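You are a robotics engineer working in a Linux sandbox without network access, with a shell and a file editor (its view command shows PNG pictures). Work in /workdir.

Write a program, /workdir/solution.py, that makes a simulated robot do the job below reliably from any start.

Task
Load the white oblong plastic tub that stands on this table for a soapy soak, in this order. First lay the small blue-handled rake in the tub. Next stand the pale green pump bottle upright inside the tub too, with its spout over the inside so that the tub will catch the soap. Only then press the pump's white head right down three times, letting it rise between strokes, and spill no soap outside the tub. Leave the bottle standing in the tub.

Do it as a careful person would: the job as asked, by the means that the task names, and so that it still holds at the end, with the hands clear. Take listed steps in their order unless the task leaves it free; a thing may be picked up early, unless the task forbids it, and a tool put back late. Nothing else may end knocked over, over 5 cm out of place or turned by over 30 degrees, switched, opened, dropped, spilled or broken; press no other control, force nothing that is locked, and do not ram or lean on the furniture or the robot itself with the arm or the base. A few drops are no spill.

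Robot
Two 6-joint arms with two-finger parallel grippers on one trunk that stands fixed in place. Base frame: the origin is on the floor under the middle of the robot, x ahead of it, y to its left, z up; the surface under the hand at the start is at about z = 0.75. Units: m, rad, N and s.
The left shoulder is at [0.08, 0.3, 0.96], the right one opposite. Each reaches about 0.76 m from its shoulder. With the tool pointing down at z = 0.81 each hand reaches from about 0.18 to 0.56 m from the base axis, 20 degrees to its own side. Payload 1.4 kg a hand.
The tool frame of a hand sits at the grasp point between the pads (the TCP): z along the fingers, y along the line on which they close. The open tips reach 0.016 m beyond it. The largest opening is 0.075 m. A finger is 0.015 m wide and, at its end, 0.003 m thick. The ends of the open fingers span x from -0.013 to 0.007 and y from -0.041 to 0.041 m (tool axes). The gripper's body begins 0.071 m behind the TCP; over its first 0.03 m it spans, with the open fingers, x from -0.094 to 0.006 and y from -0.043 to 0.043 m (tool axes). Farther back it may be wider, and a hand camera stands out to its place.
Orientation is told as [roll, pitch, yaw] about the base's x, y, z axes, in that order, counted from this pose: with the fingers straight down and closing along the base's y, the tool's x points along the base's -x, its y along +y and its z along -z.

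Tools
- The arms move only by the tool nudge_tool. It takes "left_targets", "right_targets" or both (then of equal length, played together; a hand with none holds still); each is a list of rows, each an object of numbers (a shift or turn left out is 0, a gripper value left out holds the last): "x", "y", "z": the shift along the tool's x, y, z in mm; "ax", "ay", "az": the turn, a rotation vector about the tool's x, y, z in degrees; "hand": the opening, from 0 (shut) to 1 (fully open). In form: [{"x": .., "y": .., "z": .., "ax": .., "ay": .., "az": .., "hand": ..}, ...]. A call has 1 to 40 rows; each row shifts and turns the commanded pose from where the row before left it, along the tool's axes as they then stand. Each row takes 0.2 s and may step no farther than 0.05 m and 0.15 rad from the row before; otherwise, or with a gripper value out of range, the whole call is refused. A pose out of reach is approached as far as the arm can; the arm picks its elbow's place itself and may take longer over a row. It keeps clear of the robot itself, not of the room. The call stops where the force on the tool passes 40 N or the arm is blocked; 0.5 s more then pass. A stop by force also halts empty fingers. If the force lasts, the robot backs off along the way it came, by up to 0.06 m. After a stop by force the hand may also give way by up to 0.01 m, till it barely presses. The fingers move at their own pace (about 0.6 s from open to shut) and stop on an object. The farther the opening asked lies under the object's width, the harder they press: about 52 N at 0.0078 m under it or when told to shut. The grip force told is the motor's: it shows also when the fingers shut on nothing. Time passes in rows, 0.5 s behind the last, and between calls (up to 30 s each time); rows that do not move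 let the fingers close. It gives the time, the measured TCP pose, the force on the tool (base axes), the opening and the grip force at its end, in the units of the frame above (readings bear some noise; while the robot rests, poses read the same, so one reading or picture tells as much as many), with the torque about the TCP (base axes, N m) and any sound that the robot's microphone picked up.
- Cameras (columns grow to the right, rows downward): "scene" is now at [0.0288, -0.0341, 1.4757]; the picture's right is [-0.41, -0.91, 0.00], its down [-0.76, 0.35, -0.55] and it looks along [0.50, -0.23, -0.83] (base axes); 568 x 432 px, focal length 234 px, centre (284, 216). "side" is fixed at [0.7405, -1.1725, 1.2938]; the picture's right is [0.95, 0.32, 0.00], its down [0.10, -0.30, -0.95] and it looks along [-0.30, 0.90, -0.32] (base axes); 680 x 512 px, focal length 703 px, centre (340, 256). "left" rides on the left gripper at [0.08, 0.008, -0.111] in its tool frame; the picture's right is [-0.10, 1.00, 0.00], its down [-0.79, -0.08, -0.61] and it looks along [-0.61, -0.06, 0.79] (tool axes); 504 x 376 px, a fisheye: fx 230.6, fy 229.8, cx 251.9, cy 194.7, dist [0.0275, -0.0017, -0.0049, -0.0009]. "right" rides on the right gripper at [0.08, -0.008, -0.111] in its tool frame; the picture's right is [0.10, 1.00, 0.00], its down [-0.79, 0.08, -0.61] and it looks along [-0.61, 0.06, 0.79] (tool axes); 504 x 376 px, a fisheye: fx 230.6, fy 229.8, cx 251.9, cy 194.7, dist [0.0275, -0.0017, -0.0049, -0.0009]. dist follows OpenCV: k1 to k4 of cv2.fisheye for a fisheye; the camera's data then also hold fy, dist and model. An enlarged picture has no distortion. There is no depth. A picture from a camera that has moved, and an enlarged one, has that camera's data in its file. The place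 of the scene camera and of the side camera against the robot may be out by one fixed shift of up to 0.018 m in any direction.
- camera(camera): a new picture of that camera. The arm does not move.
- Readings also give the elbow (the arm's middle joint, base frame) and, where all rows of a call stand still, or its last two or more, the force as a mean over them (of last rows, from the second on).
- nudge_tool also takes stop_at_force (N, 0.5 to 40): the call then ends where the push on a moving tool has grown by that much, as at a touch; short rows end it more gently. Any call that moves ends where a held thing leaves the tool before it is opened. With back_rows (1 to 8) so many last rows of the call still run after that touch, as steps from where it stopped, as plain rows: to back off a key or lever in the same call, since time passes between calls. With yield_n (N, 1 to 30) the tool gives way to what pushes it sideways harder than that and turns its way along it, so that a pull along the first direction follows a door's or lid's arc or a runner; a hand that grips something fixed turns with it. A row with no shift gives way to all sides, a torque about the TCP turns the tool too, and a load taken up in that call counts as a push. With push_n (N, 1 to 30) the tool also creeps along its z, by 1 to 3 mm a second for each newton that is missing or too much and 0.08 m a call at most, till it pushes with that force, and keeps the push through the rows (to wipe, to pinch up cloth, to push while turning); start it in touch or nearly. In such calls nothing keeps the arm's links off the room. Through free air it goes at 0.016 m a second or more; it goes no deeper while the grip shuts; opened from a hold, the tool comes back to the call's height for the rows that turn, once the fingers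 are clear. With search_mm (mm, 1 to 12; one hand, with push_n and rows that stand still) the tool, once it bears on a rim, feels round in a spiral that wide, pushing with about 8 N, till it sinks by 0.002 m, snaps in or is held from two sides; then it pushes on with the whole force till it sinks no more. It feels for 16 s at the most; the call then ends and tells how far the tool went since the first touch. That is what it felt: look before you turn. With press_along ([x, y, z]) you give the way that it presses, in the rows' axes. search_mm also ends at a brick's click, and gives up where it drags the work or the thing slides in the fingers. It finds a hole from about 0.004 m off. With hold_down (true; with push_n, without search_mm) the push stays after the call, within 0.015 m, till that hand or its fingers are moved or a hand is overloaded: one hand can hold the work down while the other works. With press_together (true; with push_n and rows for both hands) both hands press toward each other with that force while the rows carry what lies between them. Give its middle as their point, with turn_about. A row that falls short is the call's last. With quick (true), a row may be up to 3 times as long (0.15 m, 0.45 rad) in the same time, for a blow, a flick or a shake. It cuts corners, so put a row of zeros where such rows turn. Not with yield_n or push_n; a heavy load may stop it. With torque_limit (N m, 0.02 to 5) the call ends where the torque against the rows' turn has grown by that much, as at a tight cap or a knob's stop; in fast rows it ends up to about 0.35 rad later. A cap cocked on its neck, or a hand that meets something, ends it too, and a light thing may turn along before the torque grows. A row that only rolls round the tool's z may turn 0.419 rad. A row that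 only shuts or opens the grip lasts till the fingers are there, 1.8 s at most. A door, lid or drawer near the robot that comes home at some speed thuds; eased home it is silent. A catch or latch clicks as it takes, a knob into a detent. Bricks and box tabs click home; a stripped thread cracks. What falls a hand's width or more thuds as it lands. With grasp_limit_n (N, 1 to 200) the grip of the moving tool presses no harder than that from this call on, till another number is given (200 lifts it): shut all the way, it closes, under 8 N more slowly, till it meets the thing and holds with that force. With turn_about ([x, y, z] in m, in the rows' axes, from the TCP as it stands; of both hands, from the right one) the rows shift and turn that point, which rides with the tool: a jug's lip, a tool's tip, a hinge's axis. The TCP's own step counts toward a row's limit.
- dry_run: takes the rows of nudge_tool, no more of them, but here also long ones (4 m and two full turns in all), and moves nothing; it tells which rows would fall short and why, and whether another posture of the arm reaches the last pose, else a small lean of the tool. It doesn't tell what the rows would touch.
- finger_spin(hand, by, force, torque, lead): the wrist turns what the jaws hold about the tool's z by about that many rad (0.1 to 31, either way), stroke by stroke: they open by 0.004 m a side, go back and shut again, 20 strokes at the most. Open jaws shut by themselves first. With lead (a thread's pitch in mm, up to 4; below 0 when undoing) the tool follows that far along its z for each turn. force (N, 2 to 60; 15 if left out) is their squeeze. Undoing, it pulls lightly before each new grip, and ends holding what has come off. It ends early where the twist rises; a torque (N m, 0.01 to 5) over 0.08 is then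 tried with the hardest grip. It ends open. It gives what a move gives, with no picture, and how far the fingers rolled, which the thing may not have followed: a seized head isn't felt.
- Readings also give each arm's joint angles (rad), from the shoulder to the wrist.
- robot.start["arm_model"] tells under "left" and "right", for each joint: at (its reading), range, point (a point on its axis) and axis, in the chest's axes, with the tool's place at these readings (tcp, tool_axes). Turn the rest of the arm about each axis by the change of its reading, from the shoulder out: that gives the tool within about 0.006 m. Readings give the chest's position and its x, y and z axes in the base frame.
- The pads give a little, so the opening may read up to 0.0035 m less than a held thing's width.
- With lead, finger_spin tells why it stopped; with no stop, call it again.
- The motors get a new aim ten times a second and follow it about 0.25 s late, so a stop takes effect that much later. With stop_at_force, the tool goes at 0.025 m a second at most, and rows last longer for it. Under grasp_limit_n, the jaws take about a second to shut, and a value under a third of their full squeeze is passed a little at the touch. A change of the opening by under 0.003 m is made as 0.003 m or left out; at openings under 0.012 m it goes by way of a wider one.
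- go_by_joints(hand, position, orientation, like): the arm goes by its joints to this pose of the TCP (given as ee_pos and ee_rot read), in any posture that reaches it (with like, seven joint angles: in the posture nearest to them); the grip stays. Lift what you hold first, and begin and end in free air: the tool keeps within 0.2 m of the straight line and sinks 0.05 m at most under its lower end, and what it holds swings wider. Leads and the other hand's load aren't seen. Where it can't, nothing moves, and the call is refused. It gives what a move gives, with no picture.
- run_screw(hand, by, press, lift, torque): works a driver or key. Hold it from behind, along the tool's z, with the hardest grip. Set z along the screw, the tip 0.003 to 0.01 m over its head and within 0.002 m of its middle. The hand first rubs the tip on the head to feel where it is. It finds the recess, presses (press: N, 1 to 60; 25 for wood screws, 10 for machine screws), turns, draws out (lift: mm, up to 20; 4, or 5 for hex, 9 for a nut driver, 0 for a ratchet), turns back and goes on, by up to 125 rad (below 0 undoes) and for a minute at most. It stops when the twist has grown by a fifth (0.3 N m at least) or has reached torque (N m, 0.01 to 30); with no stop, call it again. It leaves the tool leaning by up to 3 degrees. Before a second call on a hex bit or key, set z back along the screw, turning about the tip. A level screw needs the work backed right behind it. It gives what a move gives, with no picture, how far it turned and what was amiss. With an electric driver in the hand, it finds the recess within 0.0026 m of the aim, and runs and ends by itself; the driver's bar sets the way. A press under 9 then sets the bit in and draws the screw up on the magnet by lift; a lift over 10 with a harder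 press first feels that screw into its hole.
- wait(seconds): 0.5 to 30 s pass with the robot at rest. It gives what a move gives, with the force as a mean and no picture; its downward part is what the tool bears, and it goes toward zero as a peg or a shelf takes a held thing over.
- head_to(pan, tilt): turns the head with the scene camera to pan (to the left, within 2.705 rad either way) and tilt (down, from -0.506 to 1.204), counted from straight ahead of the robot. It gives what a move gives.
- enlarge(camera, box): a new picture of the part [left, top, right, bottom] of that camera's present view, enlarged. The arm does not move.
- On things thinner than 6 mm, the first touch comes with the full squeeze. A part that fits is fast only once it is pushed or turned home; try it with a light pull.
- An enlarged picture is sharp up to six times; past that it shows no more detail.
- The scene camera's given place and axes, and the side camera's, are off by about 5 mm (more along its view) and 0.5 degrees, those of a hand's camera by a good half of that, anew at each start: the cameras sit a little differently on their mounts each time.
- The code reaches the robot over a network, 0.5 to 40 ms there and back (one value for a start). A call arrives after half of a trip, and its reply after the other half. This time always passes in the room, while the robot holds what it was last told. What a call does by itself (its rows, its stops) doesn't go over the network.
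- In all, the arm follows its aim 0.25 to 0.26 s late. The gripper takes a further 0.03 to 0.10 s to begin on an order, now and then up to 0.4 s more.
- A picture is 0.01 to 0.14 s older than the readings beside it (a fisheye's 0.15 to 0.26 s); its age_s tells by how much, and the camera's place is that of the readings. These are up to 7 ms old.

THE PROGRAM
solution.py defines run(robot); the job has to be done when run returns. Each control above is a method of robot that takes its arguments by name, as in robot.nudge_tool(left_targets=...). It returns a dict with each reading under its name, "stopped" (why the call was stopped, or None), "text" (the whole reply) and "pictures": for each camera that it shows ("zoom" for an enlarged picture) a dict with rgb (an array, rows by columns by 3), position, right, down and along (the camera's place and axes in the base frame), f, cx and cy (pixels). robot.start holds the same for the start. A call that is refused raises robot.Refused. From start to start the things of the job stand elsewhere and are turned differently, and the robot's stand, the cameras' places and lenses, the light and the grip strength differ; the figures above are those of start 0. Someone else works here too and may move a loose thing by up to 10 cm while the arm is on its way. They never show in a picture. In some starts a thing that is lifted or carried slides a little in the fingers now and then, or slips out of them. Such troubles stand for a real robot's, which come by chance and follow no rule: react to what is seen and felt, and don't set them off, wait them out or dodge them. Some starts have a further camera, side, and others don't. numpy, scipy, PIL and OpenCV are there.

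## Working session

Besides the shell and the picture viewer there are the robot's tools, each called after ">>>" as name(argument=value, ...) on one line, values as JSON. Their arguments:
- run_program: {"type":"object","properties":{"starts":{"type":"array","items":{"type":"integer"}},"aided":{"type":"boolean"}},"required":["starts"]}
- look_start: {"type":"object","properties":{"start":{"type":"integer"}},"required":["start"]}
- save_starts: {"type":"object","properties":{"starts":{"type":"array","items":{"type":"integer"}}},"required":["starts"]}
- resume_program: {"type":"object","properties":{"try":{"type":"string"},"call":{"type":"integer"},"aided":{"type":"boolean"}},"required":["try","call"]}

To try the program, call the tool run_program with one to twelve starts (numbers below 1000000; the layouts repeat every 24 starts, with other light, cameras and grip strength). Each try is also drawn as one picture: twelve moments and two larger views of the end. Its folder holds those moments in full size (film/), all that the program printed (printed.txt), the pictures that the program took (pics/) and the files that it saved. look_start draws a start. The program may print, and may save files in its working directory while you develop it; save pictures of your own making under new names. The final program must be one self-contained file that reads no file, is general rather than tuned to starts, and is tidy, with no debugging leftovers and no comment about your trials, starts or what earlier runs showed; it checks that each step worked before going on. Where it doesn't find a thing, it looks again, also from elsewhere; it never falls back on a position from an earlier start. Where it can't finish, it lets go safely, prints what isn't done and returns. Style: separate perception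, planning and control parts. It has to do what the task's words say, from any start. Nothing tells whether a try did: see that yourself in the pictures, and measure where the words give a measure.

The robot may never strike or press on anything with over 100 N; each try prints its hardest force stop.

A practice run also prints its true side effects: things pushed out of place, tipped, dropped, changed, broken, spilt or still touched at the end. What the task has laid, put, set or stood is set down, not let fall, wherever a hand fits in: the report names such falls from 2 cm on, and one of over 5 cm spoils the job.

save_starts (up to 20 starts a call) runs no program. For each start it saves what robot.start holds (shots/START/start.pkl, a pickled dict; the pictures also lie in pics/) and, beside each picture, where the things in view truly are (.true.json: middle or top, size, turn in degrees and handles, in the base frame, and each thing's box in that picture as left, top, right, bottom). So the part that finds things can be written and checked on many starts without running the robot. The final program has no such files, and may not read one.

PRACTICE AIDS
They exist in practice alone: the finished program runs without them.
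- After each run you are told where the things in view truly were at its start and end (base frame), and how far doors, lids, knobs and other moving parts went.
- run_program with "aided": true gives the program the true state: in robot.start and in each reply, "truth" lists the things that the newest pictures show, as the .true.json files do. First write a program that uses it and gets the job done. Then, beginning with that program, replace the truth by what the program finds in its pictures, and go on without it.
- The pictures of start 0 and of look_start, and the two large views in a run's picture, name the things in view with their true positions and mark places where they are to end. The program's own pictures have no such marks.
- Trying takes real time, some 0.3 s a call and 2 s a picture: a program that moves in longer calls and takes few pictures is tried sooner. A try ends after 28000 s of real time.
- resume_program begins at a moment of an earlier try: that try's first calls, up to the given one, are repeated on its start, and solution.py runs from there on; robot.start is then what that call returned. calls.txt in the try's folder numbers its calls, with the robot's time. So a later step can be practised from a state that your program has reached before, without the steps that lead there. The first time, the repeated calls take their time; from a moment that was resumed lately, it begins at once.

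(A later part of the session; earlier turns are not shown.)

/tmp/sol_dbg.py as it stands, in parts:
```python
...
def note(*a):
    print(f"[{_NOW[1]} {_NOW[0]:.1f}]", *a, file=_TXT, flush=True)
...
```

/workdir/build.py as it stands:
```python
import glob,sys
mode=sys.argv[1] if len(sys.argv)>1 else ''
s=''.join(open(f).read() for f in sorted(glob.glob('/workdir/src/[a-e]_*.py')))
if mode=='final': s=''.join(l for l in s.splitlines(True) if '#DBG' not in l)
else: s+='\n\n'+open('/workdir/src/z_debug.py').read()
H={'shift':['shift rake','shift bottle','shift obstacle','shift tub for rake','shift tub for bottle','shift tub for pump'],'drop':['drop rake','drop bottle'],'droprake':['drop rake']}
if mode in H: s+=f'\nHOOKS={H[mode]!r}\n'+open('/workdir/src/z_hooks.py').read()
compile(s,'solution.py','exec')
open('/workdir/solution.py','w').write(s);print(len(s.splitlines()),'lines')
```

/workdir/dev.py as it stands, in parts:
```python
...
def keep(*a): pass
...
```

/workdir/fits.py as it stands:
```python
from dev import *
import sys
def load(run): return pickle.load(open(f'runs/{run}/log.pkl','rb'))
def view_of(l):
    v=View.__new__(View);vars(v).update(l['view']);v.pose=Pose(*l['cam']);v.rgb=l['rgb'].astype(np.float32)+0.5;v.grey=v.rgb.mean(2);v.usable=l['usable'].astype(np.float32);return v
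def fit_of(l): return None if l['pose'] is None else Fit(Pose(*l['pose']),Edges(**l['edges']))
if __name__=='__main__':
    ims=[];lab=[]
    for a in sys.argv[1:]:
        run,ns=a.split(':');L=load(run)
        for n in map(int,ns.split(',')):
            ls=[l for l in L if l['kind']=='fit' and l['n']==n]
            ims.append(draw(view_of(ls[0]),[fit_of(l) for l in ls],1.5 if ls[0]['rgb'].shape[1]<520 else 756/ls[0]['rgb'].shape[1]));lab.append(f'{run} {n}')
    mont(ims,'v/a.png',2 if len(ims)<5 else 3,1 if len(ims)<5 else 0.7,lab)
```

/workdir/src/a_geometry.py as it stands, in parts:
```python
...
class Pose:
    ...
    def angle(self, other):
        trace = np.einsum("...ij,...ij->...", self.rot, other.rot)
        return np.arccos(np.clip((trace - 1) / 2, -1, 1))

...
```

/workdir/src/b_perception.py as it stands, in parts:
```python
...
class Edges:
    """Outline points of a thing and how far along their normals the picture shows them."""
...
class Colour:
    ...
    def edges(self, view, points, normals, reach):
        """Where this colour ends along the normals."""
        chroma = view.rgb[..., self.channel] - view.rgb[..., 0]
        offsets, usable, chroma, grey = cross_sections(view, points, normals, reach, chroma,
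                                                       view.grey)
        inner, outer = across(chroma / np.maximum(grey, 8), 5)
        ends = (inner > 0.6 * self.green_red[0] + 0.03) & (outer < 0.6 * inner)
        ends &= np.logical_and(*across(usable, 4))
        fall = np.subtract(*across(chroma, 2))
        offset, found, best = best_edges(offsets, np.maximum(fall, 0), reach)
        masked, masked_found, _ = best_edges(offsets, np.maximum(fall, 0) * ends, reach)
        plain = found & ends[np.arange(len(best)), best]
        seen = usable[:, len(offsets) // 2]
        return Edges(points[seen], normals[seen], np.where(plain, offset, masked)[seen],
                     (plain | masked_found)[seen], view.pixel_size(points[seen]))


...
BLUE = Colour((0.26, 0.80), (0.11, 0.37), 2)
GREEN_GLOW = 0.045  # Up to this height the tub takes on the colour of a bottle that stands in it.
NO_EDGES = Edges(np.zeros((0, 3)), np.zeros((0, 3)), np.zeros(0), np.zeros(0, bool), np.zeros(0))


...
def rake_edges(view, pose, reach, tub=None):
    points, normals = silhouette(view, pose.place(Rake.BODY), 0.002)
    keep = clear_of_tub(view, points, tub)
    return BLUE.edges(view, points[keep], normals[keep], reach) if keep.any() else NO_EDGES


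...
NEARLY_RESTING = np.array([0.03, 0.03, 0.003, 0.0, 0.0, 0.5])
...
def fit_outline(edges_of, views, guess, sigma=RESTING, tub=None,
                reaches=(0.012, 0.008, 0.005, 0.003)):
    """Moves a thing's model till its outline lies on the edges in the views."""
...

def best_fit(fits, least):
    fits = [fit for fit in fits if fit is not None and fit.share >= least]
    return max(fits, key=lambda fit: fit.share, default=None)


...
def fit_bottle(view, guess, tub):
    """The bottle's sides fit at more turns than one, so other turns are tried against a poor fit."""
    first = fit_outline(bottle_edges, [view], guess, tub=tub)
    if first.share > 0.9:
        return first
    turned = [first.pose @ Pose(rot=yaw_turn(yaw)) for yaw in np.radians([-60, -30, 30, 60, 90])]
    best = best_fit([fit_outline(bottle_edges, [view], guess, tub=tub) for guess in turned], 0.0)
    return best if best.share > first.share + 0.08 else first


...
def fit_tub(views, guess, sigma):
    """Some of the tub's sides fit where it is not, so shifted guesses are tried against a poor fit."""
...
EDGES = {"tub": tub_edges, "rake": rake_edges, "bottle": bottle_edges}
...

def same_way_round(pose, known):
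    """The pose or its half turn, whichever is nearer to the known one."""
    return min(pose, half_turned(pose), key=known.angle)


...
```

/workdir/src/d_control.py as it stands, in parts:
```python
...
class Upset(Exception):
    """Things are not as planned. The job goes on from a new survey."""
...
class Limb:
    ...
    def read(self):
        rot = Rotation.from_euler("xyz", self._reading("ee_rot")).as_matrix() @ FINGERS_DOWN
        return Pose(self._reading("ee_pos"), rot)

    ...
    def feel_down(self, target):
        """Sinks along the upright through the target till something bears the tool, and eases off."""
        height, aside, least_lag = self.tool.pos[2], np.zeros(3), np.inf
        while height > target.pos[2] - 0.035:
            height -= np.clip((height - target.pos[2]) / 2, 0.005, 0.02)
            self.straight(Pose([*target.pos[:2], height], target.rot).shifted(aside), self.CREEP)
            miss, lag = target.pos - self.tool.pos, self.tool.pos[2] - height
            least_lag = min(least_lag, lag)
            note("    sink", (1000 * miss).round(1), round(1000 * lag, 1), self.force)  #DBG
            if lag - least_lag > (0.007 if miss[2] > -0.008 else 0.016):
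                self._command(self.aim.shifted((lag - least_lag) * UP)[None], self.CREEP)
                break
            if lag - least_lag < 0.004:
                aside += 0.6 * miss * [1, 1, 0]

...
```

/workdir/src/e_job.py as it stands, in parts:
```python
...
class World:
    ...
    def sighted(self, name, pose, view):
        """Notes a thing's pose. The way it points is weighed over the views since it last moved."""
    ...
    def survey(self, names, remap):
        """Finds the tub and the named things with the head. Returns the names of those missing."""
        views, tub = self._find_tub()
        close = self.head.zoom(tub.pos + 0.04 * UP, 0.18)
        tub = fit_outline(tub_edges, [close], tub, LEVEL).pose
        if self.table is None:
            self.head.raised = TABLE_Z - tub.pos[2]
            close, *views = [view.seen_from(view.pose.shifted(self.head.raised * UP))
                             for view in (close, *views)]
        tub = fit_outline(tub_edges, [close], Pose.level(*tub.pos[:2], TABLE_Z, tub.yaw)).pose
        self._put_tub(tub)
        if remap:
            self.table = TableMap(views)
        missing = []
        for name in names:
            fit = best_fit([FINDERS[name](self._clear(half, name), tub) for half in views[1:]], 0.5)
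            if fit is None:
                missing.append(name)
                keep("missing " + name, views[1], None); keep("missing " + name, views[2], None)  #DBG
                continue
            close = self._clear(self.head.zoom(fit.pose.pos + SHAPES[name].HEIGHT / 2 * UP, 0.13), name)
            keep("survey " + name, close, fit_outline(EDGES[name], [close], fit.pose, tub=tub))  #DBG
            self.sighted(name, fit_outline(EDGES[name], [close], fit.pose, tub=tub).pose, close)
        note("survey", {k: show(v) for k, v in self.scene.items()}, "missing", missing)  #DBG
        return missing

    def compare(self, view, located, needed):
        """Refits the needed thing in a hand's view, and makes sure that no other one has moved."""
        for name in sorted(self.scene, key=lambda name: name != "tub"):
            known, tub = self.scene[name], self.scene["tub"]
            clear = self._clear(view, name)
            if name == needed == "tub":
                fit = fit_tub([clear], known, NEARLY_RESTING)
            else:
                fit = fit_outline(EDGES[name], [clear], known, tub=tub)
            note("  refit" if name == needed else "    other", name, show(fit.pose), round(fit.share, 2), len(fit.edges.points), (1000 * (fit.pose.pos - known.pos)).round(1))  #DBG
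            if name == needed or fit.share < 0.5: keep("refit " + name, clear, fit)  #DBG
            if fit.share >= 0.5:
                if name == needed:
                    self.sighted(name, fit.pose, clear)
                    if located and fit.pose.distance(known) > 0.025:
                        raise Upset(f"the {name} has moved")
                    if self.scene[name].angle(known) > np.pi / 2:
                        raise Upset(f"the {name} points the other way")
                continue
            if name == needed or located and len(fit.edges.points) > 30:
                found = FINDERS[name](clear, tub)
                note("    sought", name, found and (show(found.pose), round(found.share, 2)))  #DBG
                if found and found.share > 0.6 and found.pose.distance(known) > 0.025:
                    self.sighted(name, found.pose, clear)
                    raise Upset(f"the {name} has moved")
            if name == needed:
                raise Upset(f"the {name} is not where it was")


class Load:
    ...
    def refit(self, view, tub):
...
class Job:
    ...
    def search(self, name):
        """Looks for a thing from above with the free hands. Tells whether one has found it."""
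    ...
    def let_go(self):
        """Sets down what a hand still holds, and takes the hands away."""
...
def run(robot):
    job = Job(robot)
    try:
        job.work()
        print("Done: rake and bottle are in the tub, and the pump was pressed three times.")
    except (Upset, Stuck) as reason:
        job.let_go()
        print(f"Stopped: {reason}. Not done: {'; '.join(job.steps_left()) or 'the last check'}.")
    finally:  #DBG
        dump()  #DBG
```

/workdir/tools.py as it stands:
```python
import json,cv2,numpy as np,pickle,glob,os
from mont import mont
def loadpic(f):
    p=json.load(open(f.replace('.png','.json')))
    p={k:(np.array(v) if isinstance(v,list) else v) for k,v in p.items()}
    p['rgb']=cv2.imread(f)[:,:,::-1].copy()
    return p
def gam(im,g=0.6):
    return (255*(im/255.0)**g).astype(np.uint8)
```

```bash
cd /workdir && python - <<'E'
import re
p='src/b_perception.py'; s=open(p).read()
s=s.replace('''        """Where this colour ends along the normals."""
        chroma =''','''        """Where this colour ends along the normals."""
        if not len(points):
            return Edges(points, normals, np.zeros(0), np.zeros(0, bool), np.zeros(0))
        chroma =''')
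s=s.replace('''NO_EDGES = Edges(np.zeros((0, 3)), np.zeros((0, 3)), np.zeros(0), np.zeros(0, bool), np.zeros(0))
''','')
s=s.replace('''    return BLUE.edges(view, points[keep], normals[keep], reach) if keep.any() else NO_EDGES''','''    return BLUE.edges(view, points[keep], normals[keep], reach)''')
open(p,'w').write(s)
E
cat dev.py | head -30; (OMP_NUM_THREADS=1 timeout 560 python t20.py 019 020 > /tmp/t20.txt 2>&1; cat /tmp/t20.txt)
```

```text
import glob,os
for f in sorted(glob.glob('/workdir/src/[a-e]_*.py')): exec(compile(open(f).read(),f,'exec'))
from tools import *
def draw(view,fits,scale=2,box=None,g=0.7):
    im=cv2.resize(gam(np.clip(view.rgb,0,255)[:,:,::-1]*(0.6+0.4*view.usable[...,None]),g),None,fx=scale,fy=scale,interpolation=cv2.INTER_CUBIC)
    allp=[]
    for f in fits:
        if f is None: continue
        e=f.edges
        for u,m,fo in zip((view.project(e.points)+0.5)*scale-0.5,e.matched,e.found):
            cv2.circle(im,(int(round(u[0])),int(round(u[1]))),1,(0,255,0) if m else((0,200,255) if fo else (0,0,255)),-1);allp.append(u)
    if box=='auto' and allp:
        a=np.array(allp);l,t=np.maximum(a.min(0)-50,0).astype(int);r,b=(a.max(0)+50).astype(int);im=im[t:b,l:r]
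    return im
def tr(truth,name):
    t=[x for x in truth if x['name']==name and 'centre' in x]
    if not t:
        t=[x for x in truth if x['name']==name and 'top' in x]
        return Pose.level(*t[0]['top'][:2],t[0]['top'][2]-0.003,np.radians(t[0]['yaw'])) if t else None
    t=t[0];yaw=np.radians(t['yaw'])
    if 'bottle' in name: return Pose.level(*t['centre'][:2],t['foot_top_z'][0],yaw-np.pi/2)
    if 'rake' in name: return Pose.level(*t['centre'][:2],t['foot_top_z'][0],yaw)@Pose([-0.02,0,0])
    return Pose.level(*t['centre'][:2],t['foot_top_z'][0],yaw)
RK,TB,BT='brush-cleaning rake','soaking tub','refill pump bottle'
def ps(p): return 'None' if p is None else f"({p.pos[0]:.4f},{p.pos[1]:.4f},{p.pos[2]:.4f} y{np.degrees(p.yaw):.1f} t{np.degrees(p.tilt):.1f})"
def note(*a): pass
def keep(*a): pass
show=ps
019_start134 30 refit bottle old 0.00 new 0.00 dyaw 0 alt 0.00
019_start134 32 refit bottle old 0.00 new 0.00 dyaw 0 alt 0.00
019_start134 35 refit bottle old 0.00 new 0.00 dyaw 0 alt 0.00
019_start134 43 refit bottle old 0.00 new 0.00 dyaw 0 alt 0.00
019_start134 53 refit bottle old 0.00 new 0.00 dyaw 0 alt 0.00
019_start134 55 refit bottle old 0.00 new 0.00 dyaw 0 alt 0.00
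019_start134 57 refit bottle old 0.00 new 0.00 dyaw 0 alt 0.00
019_start134 60 refit bottle old 0.00 new 0.00 dyaw 0 alt 0.00
019_start134 67 refit bottle old 0.00 new 0.00 dyaw 0 alt 0.00
019_start134 77 refit bottle old 0.00 new 0.00 dyaw 0 alt 0.00
019_start134 79 refit bottle old 0.08 new 0.08 dyaw 0 alt 0.08
019_start134 92 refit bottle old 0.12 new 0.12 dyaw 0 alt 0.16
019_start134 117 refit bottle old 0.28 new 0.28 dyaw 2 alt 0.32
019_start134 134 refit bottle old 0.04 new 0.00 dyaw 0 alt 0.04
019_start134 142 refit bottle old 0.00 new 0.08 dyaw 1 alt 0.12
019_start134 152 refit bottle old 0.00 new 0.00 dyaw 0 alt 0.00
019_start134 154 refit bottle old 0.00 new 0.00 dyaw 0 alt 0.00
019_start134 156 refit bottle old 0.00 new 0.00 dyaw 0 alt 0.00
019_start134 159 refit bottle old 0.00 new 0.00 dyaw 0 alt 0.00
019_start134 164 refit bottle old 0.00 new 0.00 dyaw 0 alt 0.00
019_start134 174 refit bottle old 0.00 new 0.00 dyaw 0 alt 0.00
019_start134 176 refit bottle old 0.00 new 0.00 dyaw 0 alt 0.00
019_start134 179 refit bottle old 0.00 new 0.00 dyaw 0 alt 0.00
019_start134 183 refit bottle old 0.00 new 0.00 dyaw 0 alt 0.00
019_start134 193 refit bottle old 0.00 new 0.00 dyaw 0 alt 0.00
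019_start134 195 refit bottle old 0.00 new 0.00 dyaw 0 alt 0.00
019_start134 198 refit bottle old 0.00 new 0.00 dyaw 0 alt 0.00
019_start134 202 refit bottle old 0.00 new 0.00 dyaw 0 alt 0.00
019_start134 212 refit bottle old 0.00 new 0.00 dyaw 0 alt 0.00
019_start134 215 refit bottle old 0.00 new 0.00 dyaw 0 alt 0.00
019_start134 220 refit bottle old 0.00 new 0.00 dyaw 0 alt 0.00
019_start134 223 refit bottle old 0.00 new 0.00 dyaw 0 alt 0.00
019_start134 234 refit bottle old 0.00 new 0.00 dyaw 0 alt 0.00
019_start134 236 refit bottle old 0.00 new 0.00 dyaw 0 alt 0.00
019_start134 247 refit bottle old 0.00 new 0.00 dyaw 0 alt 0.00
019_start134 249 refit bottle old 0.00 new 0.00 dyaw 0 alt 0.00
019_start134 260 refit bottle old 0.00 new 0.00 dyaw 0 alt 0.00
019_start134 262 refit bottle old 0.00 new 0.00 dyaw 0 alt 0.00
019_start134 273 refit bottle old 0.00 new 0.00 dyaw 0 alt 0.00
019_start134 275 refit bottle old 0.00 new 0.00 dyaw 0 alt 0.00
019_start134 286 refit bottle old 0.00 new 0.00 dyaw 0 alt 0.00
019_start134 288 refit bottle old 0.00 new 0.00 dyaw 0 alt 0.00
019_start134 299 refit bottle old 0.00 new 0.00 dyaw 0 alt 0.00
019_start134 301 refit bottle old 0.00 new 0.00 dyaw 0 alt 0.00
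019_start134 312 refit bottle old 0.00 new 0.00 dyaw 0 alt 0.00
019_start134 314 refit bottle old 0.00 new 0.00 dyaw 0 alt 0.00
019_start134 325 refit bottle old 0.00 new 0.00 dyaw 0 alt 0.00
019_start134 327 refit bottle old 0.00 new 0.00 dyaw 0 alt 0.00
019_start134 338 refit bottle old 0.00 new 0.00 dyaw 0 alt 0.00
019_start134 340 refit bottle old 0.00 new 0.00 dyaw 0 alt 0.00
019_start134 351 refit bottle old 0.00 new 0.00 dyaw 0 alt 0.00
019_start134 353 refit bottle old 0.00 new 0.00 dyaw 0 alt 0.00
019_start134 364 refit bottle old 0.00 new 0.00 dyaw 0 alt 0.00
019_start134 366 refit bottle old 0.00 new 0.00 dyaw 0 alt 0.00
019_start134 377 refit bottle old 0.00 new 0.00 dyaw 0 alt 0.00
019_start134 379 refit bottle old 0.00 new 0.00 dyaw 0 alt 0.00
019_start134 390 refit bottle old 0.00 new 0.00 dyaw 0 alt 0.00
019_start134 392 refit bottle old 0.00 new 0.00 dyaw 0 alt 0.00
019_start134 403 refit bottle old 0.00 new 0.00 dyaw 0 alt 0.00
019_start134 405 refit bottle old 0.00 new 0.00 dyaw 0 alt 0.00
019_start134 425 refit bottle old 0.00 new 0.00 dyaw 0 alt 0.00
019_start134 427 refit bottle old 0.00 new 0.00 dyaw 0 alt 0.00
019_start206 30 refit bottle old 0.00 new 0.00 dyaw 0 alt 0.00
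019_start206 32 refit bottle old 0.00 new 0.00 dyaw 0 alt 0.00
019_start206 36 refit bottle old 0.00 new 0.00 dyaw 0 alt 0.00
019_start206 48 refit bottle old 0.00 new 0.00 dyaw 0 alt 0.00
019_start206 85 refit bottle old 0.90 new 0.93 dyaw 0 alt 0.84
019_start208 146 refit bottle old 0.95 new 0.93 dyaw 0 alt 0.83
019_start209 32 refit bottle old 0.00 new 0.00 dyaw 0 alt 0.00
019_start209 35 refit bottle old 0.00 new 0.00 dyaw 0 alt 0.00
019_start209 46 refit bottle old 0.00 new 0.00 dyaw 0 alt 0.00
019_start210 26 refit bottle old 0.32 new 0.32 dyaw 1 alt 0.32
019_start211 21 refit bottle old 0.00 new 0.00 dyaw 0 alt 0.00
019_start211 26 refit bottle old 0.00 new 0.00 dyaw 0 alt 0.00
019_start211 54 refit bottle old 0.00 new 0.00 dyaw 0 alt 0.08
019_start211 57 refit bottle old 0.00 new 0.00 dyaw 0 alt 0.00
019_start212 30 refit bottle old 0.00 new 0.16 dyaw 27 alt 0.12
019_start212 32 refit bottle old 0.00 new 0.00 dyaw 0 alt 0.00
019_start212 34 refit bottle old 0.00 new 0.00 dyaw 0 alt 0.00
019_start212 70 refit bottle old 0.00 new 0.00 dyaw 0 alt 0.00
019_start212 172 survey bottle old 0.83 new 0.86 dyaw 0 alt 0.79
019_start212 213 survey bottle old 0.88 new 0.89 dyaw 1 alt 0.81
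019_start213 32 refit bottle old 0.00 new 0.00 dyaw 0 alt 0.00
019_start213 35 refit bottle old 0.00 new 0.00 dyaw 0 alt 0.00
019_start213 47 refit bottle old 0.00 new 0.00 dyaw 0 alt 0.00
019_start214 21 refit bottle old 0.00 new 0.00 dyaw 0 alt 0.00
019_start214 26 refit bottle old 0.00 new 0.00 dyaw 0 alt 0.00
019_start214 63 refit bottle old 0.00 new 0.00 dyaw 0 alt 0.00
020_start134 30 refit bottle old 0.00 new 0.00 dyaw 0 alt 0.00
020_start134 32 refit bottle old 0.00 new 0.00 dyaw 0 alt 0.00
020_start134 35 refit bottle old 0.00 new 0.00 dyaw 0 alt 0.00
020_start134 46 refit bottle old 0.00 new 0.00 dyaw 0 alt 0.00
020_start134 101 refit bottle old 0.79 new 0.83 dyaw 1 alt 0.74
020_start134 109 refit bottle old 0.72 new 0.72 dyaw 0 alt 0.62
020_start134 117 refit bottle old 0.77 new 0.80 dyaw 0 alt 0.82
020_start217 18 refit bottle old 0.12 new 0.12 dyaw 12 alt 0.16
020_start217 21 refit bottle old 0.00 new 0.00 dyaw 0 alt 0.00
020_start217 26 refit bottle old 0.00 new 0.00 dyaw 0 alt 0.00
020_start217 65 refit bottle old 0.00 new 0.00 dyaw 0 alt 0.00
020_start217 67 refit bottle old 0.00 new 0.00 dyaw 0 alt 0.00
020_start217 70 refit bottle old 0.00 new 0.00 dyaw 0 alt 0.00
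020_start217 82 refit bottle old 0.00 new 0.00 dyaw 0 alt 0.00
020_start218 28 refit bottle old 0.00 new 0.00 dyaw 0 alt 0.00
020_start218 69 refit bottle old 0.04 new 0.04 dyaw 0 alt 0.04
020_start219 65 refit bottle old 0.00 new 0.00 dyaw 0 alt 0.00
020_start219 73 refit bottle old 0.00 new 0.00 dyaw 0 alt 0.00
020_start220 28 refit bottle old 0.00 new 0.00 dyaw 0 alt 0.00
020_start220 220 refit bottle old 0.96 new 0.86 dyaw 2 alt 0.77
020_start220 229 refit bottle old 0.87 new 0.87 dyaw 0 alt 0.80
020_start220 238 refit bottle old 0.81 new 0.78 dyaw 0 alt 0.74
020_start221 18 refit bottle old 0.00 new 0.00 dyaw 0 alt 0.00
020_start221 21 refit bottle old 0.00 new 0.00 dyaw 0 alt 0.00
020_start221 26 refit bottle old 0.00 new 0.00 dyaw 0 alt 0.00
020_start221 70 refit bottle old 0.32 new 0.28 dyaw 0 alt 0.32
020_start221 72 refit bottle old 0.00 new 0.00 dyaw 0 alt 0.00
020_start221 75 refit bottle old 0.00 new 0.00 dyaw 0 alt 0.00
020_start221 87 refit bottle old 0.00 new 0.00 dyaw 0 alt 0.00
020_start221 127 refit bottle old 0.76 new 0.81 dyaw 0 alt 0.73
020_start222 31 refit bottle old 0.24 new 0.24 dyaw 4 alt 0.28
020_start222 33 refit bottle old 0.00 new 0.00 dyaw 0 alt 0.00
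020_start222 68 refit bottle old 0.00 new 0.00 dyaw 0 alt 0.00
020_start223 16 refit bottle old 0.00 new 0.00 dyaw 0 alt 0.04
020_start223 18 refit bottle old 0.00 new 0.00 dyaw 0 alt 0.00
020_start223 21 refit bottle old 0.00 new 0.00 dyaw 0 alt 0.00
020_start223 28 refit bottle old 0.00 new 0.00 dyaw 0 alt 0.00
020_start224 26 refit bottle old 0.00 new 0.00 dyaw 0 alt 0.00
020_start224 36 refit bottle old 0.00 new 0.00 dyaw 0 alt 0.00
020_start224 48 refit bottle old 0.00 new 0.00 dyaw 0 alt 0.00
020_start225 32 refit bottle old 0.00 new 0.00 dyaw 0 alt 0.00
020_start225 35 refit bottle old 0.00 new 0.00 dyaw 0 alt 0.00
020_start225 46 refit bottle old 0.00 new 0.00 dyaw 0 alt 0.00
020_start226 66 refit bottle old 0.00 new 0.00 dyaw 0 alt 0.00
020_start226 70 refit bottle old 0.00 new 0.16 dyaw 85 alt 0.16
020_start226 73 refit bottle old 0.00 new 0.00 dyaw 0 alt 0.00
020_start226 85 refit bottle old 0.00 new 0.00 dyaw 0 alt 0.00
020_start226 132 survey bottle old 0.61 new 0.91 dyaw 81 alt 0.81
020_start226 136 refit bottle old 0.39 new 1.00 dyaw 60 alt 0.46
020_start226 138 refit bottle old 0.54 new 1.00 dyaw 60 alt 0.54
020_start226 141 refit bottle old 0.49 new 0.92 dyaw 61 alt 0.49
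020_start226 148 survey bottle old 0.77 new 0.78 dyaw 1 alt 0.82
020_start226 188 survey bottle old 0.60 new 0.88 dyaw 82 alt 0.80
020_start226 192 refit bottle old 0.37 new 0.98 dyaw 59 alt 0.39
020_start226 194 refit bottle old 0.44 new 1.00 dyaw 61 alt 0.43
020_start226 201 survey bottle old 0.60 new 0.91 dyaw 83 alt 0.82
020_start226 205 refit bottle old 0.43 new 0.98 dyaw 59 alt 0.40
020_start226 207 refit bottle old 0.54 new 0.99 dyaw 61 alt 0.54
020_start226 210 refit bottle old 0.50 new 0.92 dyaw 61 alt 0.50
020_start226 234 survey bottle old 0.73 new 0.73 dyaw 0 alt 0.67
hand table 211 right [0. 0. 0.] wrong [0.   0.65 0.71]
hand intub 124 right [0.72 0.83 0.94] wrong [0.61 0.82 0.84]
survey table 98 right [0.78 0.85 0.92] wrong [0.53 0.59 0.63]
survey intub 49 right [0.73 0.85 0.96] wrong [0.68 0.82 0.84]
```

```bash
cd /workdir && python - <<'E'
p='src/b_perception.py'; s=open(p).read()
s=s.replace('''    best = best_fit([fit_outline(bottle_edges, [view], guess, tub=tub) for guess in turned], 0.0)
    return best if best.share > first.share + 0.08 else first
''','''    others = [fit_outline(bottle_edges, [view], pose, tub=tub) for pose in turned]
    return best_fit(others, first.share + CLEARLY_BETTER) or first
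''')
s=s.replace('''def best_fit(fits, least):''','''CLEARLY_BETTER = 0.08  # A lead in the share of the outline that is more than chance.


def best_fit(fits, least):''')
s=s.replace('''def same_way_round(pose, known):''','''def refit(name, view, guess, tub):
    """The named thing's best fit about a guess."""
    if name == "tub":
        return fit_tub([view], guess, NEARLY_RESTING)
    if name == "bottle":
        return fit_bottle(view, guess, tub)
    return fit_outline(rake_edges, [view], guess, tub=tub)


def same_way_round(pose, known):''')
open(p,'w').write(s)
p='src/e_job.py'; s=open(p).read()
old=s[s.index('''            keep("survey " + name, close'''):s.index('''        note("survey", {k''')]
s=s.replace(old,'''            fit = refit(name, close, fit.pose, tub)
            if name in self.scene:
                unmoved = fit_outline(EDGES[name], [close], self.scene[name], tub=tub)
                fit = best_fit([unmoved], fit.share - CLEARLY_BETTER) or fit
            keep("survey " + name, close, fit)  #DBG
            self.sighted(name, fit.pose, close)
''')
s=s.replace('''            if name == needed == "tub":
                fit = fit_tub([clear], known, NEARLY_RESTING)
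''','''            if name == needed:
                fit = refit(name, clear, known, tub)
''')
s=s.replace('''                    if self.scene[name].angle(known) > np.pi / 2:
                        raise Upset(f"the {name} points the other way")
''','''                    if self.scene[name].angle(known) > 0.35:
                        raise Upset(f"the {name} points another way")
''')
s=s.replace('''    except (Upset, Stuck) as reason:
        job.let_go()''','''    except Exception as reason:  # Whatever ends the job, the hands let go safely.
        import traceback; note("EXC", traceback.format_exc())  #DBG
        job.let_go()''')
open(p,'w').write(s)
E
python - <<'E'
import glob,re,numpy as np
rows=[]
for d in sorted(glob.glob('/workdir/runs/01[479]*')+glob.glob('/workdir/runs/020*')):
    cur=[]
    for l in open(d+'/notes.txt'):
        m=re.search(r'sink \[(.*?)\] (\S+) \[(.*?)\]',l)
        if m: cur.append((float(m[1].split()[2]),float(m[2]),float(m[3].split()[2])))
        elif '] down' in l and cur:
            rows.append((d[-12:],cur)); cur=[]
ml=np.array([min(c[1] for c in r[1]) for r in rows]); print(len(rows),np.percentile(ml,[0,5,25,50,75,95,100]))
free=np.array([c[1] for r in rows for c in r[1] if c[0]<-8]); print('free lag',np.percentile(free,[0,5,25,50,75,95,99,100]))
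for d,c in rows:
    if min(x[1] for x in c)<0.5 or c[-1][0]<-5: print(d,' '.join(f'{a:.0f}/{b:.1f}/{f:.0f}' for a,b,f in c))
E
```

```text
135 [-12.3   -1.24   2.7    4.2    5.45   8.56  18.9 ]
free lag [-12.3     2.035   4.      5.3     7.125  12.73   23.603  50.6  ]
014_start105 -20/-1.8/-2 -13/2.5/-2 -8/3.0/-2 -5/4.5/-2 -0/4.9/-1 0/9.3/0
/017_start13 -15/-4.6/-2 -8/-2.1/-3 -3/-2.0/-3 1/-1.0/-2 2/2.7/-2
/017_start23 -14/-4.1/-3 -7/-2.1/-3 -4/0.1/-2 0/0.6/-2 2/4.3/-2
019_start134 -33/-2.6/-1 -23/5.5/1 -14/5.2/2 -12/8.1/3 -12/12.8/6 -12/17.7/8
019_start134 -33/3.8/1 -21/6.6/1 -21/14.0/5 -22/19.1/7 -20/22.8/9
019_start134 -36/5.1/2 -23/7.9/3 -22/14.9/7 -21/18.5/10 -18/20.8/9 -15/22.7/10
019_start134 -36/4.4/2 -19/3.8/1 -16/8.5/4 -17/13.9/6 -17/19.2/9 -17/23.9/11
019_start134 -33/3.5/0 -18/3.6/1 -13/5.8/3 -13/10.7/6 -13/15.9/7 -14/21.1/11
019_start134 -78/18.4/14 -27/-12.3/7 -24/4.1/18
019_start134 -59/18.3/10 -56/35.0/12
019_start134 -61/18.3/10 -58/34.7/15
019_start134 -76/18.9/15 -70/32.9/15 -69/50.6/27
019_start206 -20/-1.0/-3 -16/5.3/-2 -9/3.9/-3 -5/4.7/-2 -0/5.3/-1 1/8.5/2
019_start213 -22/2.4/-2 -12/2.1/-2 -7/2.4/-3 -6/5.9/4 -5/10.6/6
019_start215 -15/-3.4/-2 -8/-1.7/-2 -2/-2.7/-2 0/0.6/-2 1/4.8/2
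020_start223 -18/0.2/-2 -11/2.3/-2 -9/4.7/-2 -2/3.6/-3 0/5.9/0 0/10.8/4
020_start225 -15/-4.6/-4 -12/2.7/-2 -8/2.9/-1
```

```bash
cd /workdir && python - <<'E'
p='src/d_control.py'; s=open(p).read()
s=s.replace('''            least_lag = min(least_lag, lag)
''','''            least_lag = min(least_lag, max(lag, 0.002))  # Friction alone keeps it this far behind.
''')
open(p,'w').write(s)
E
python build.py
```

```text
1934 lines
```

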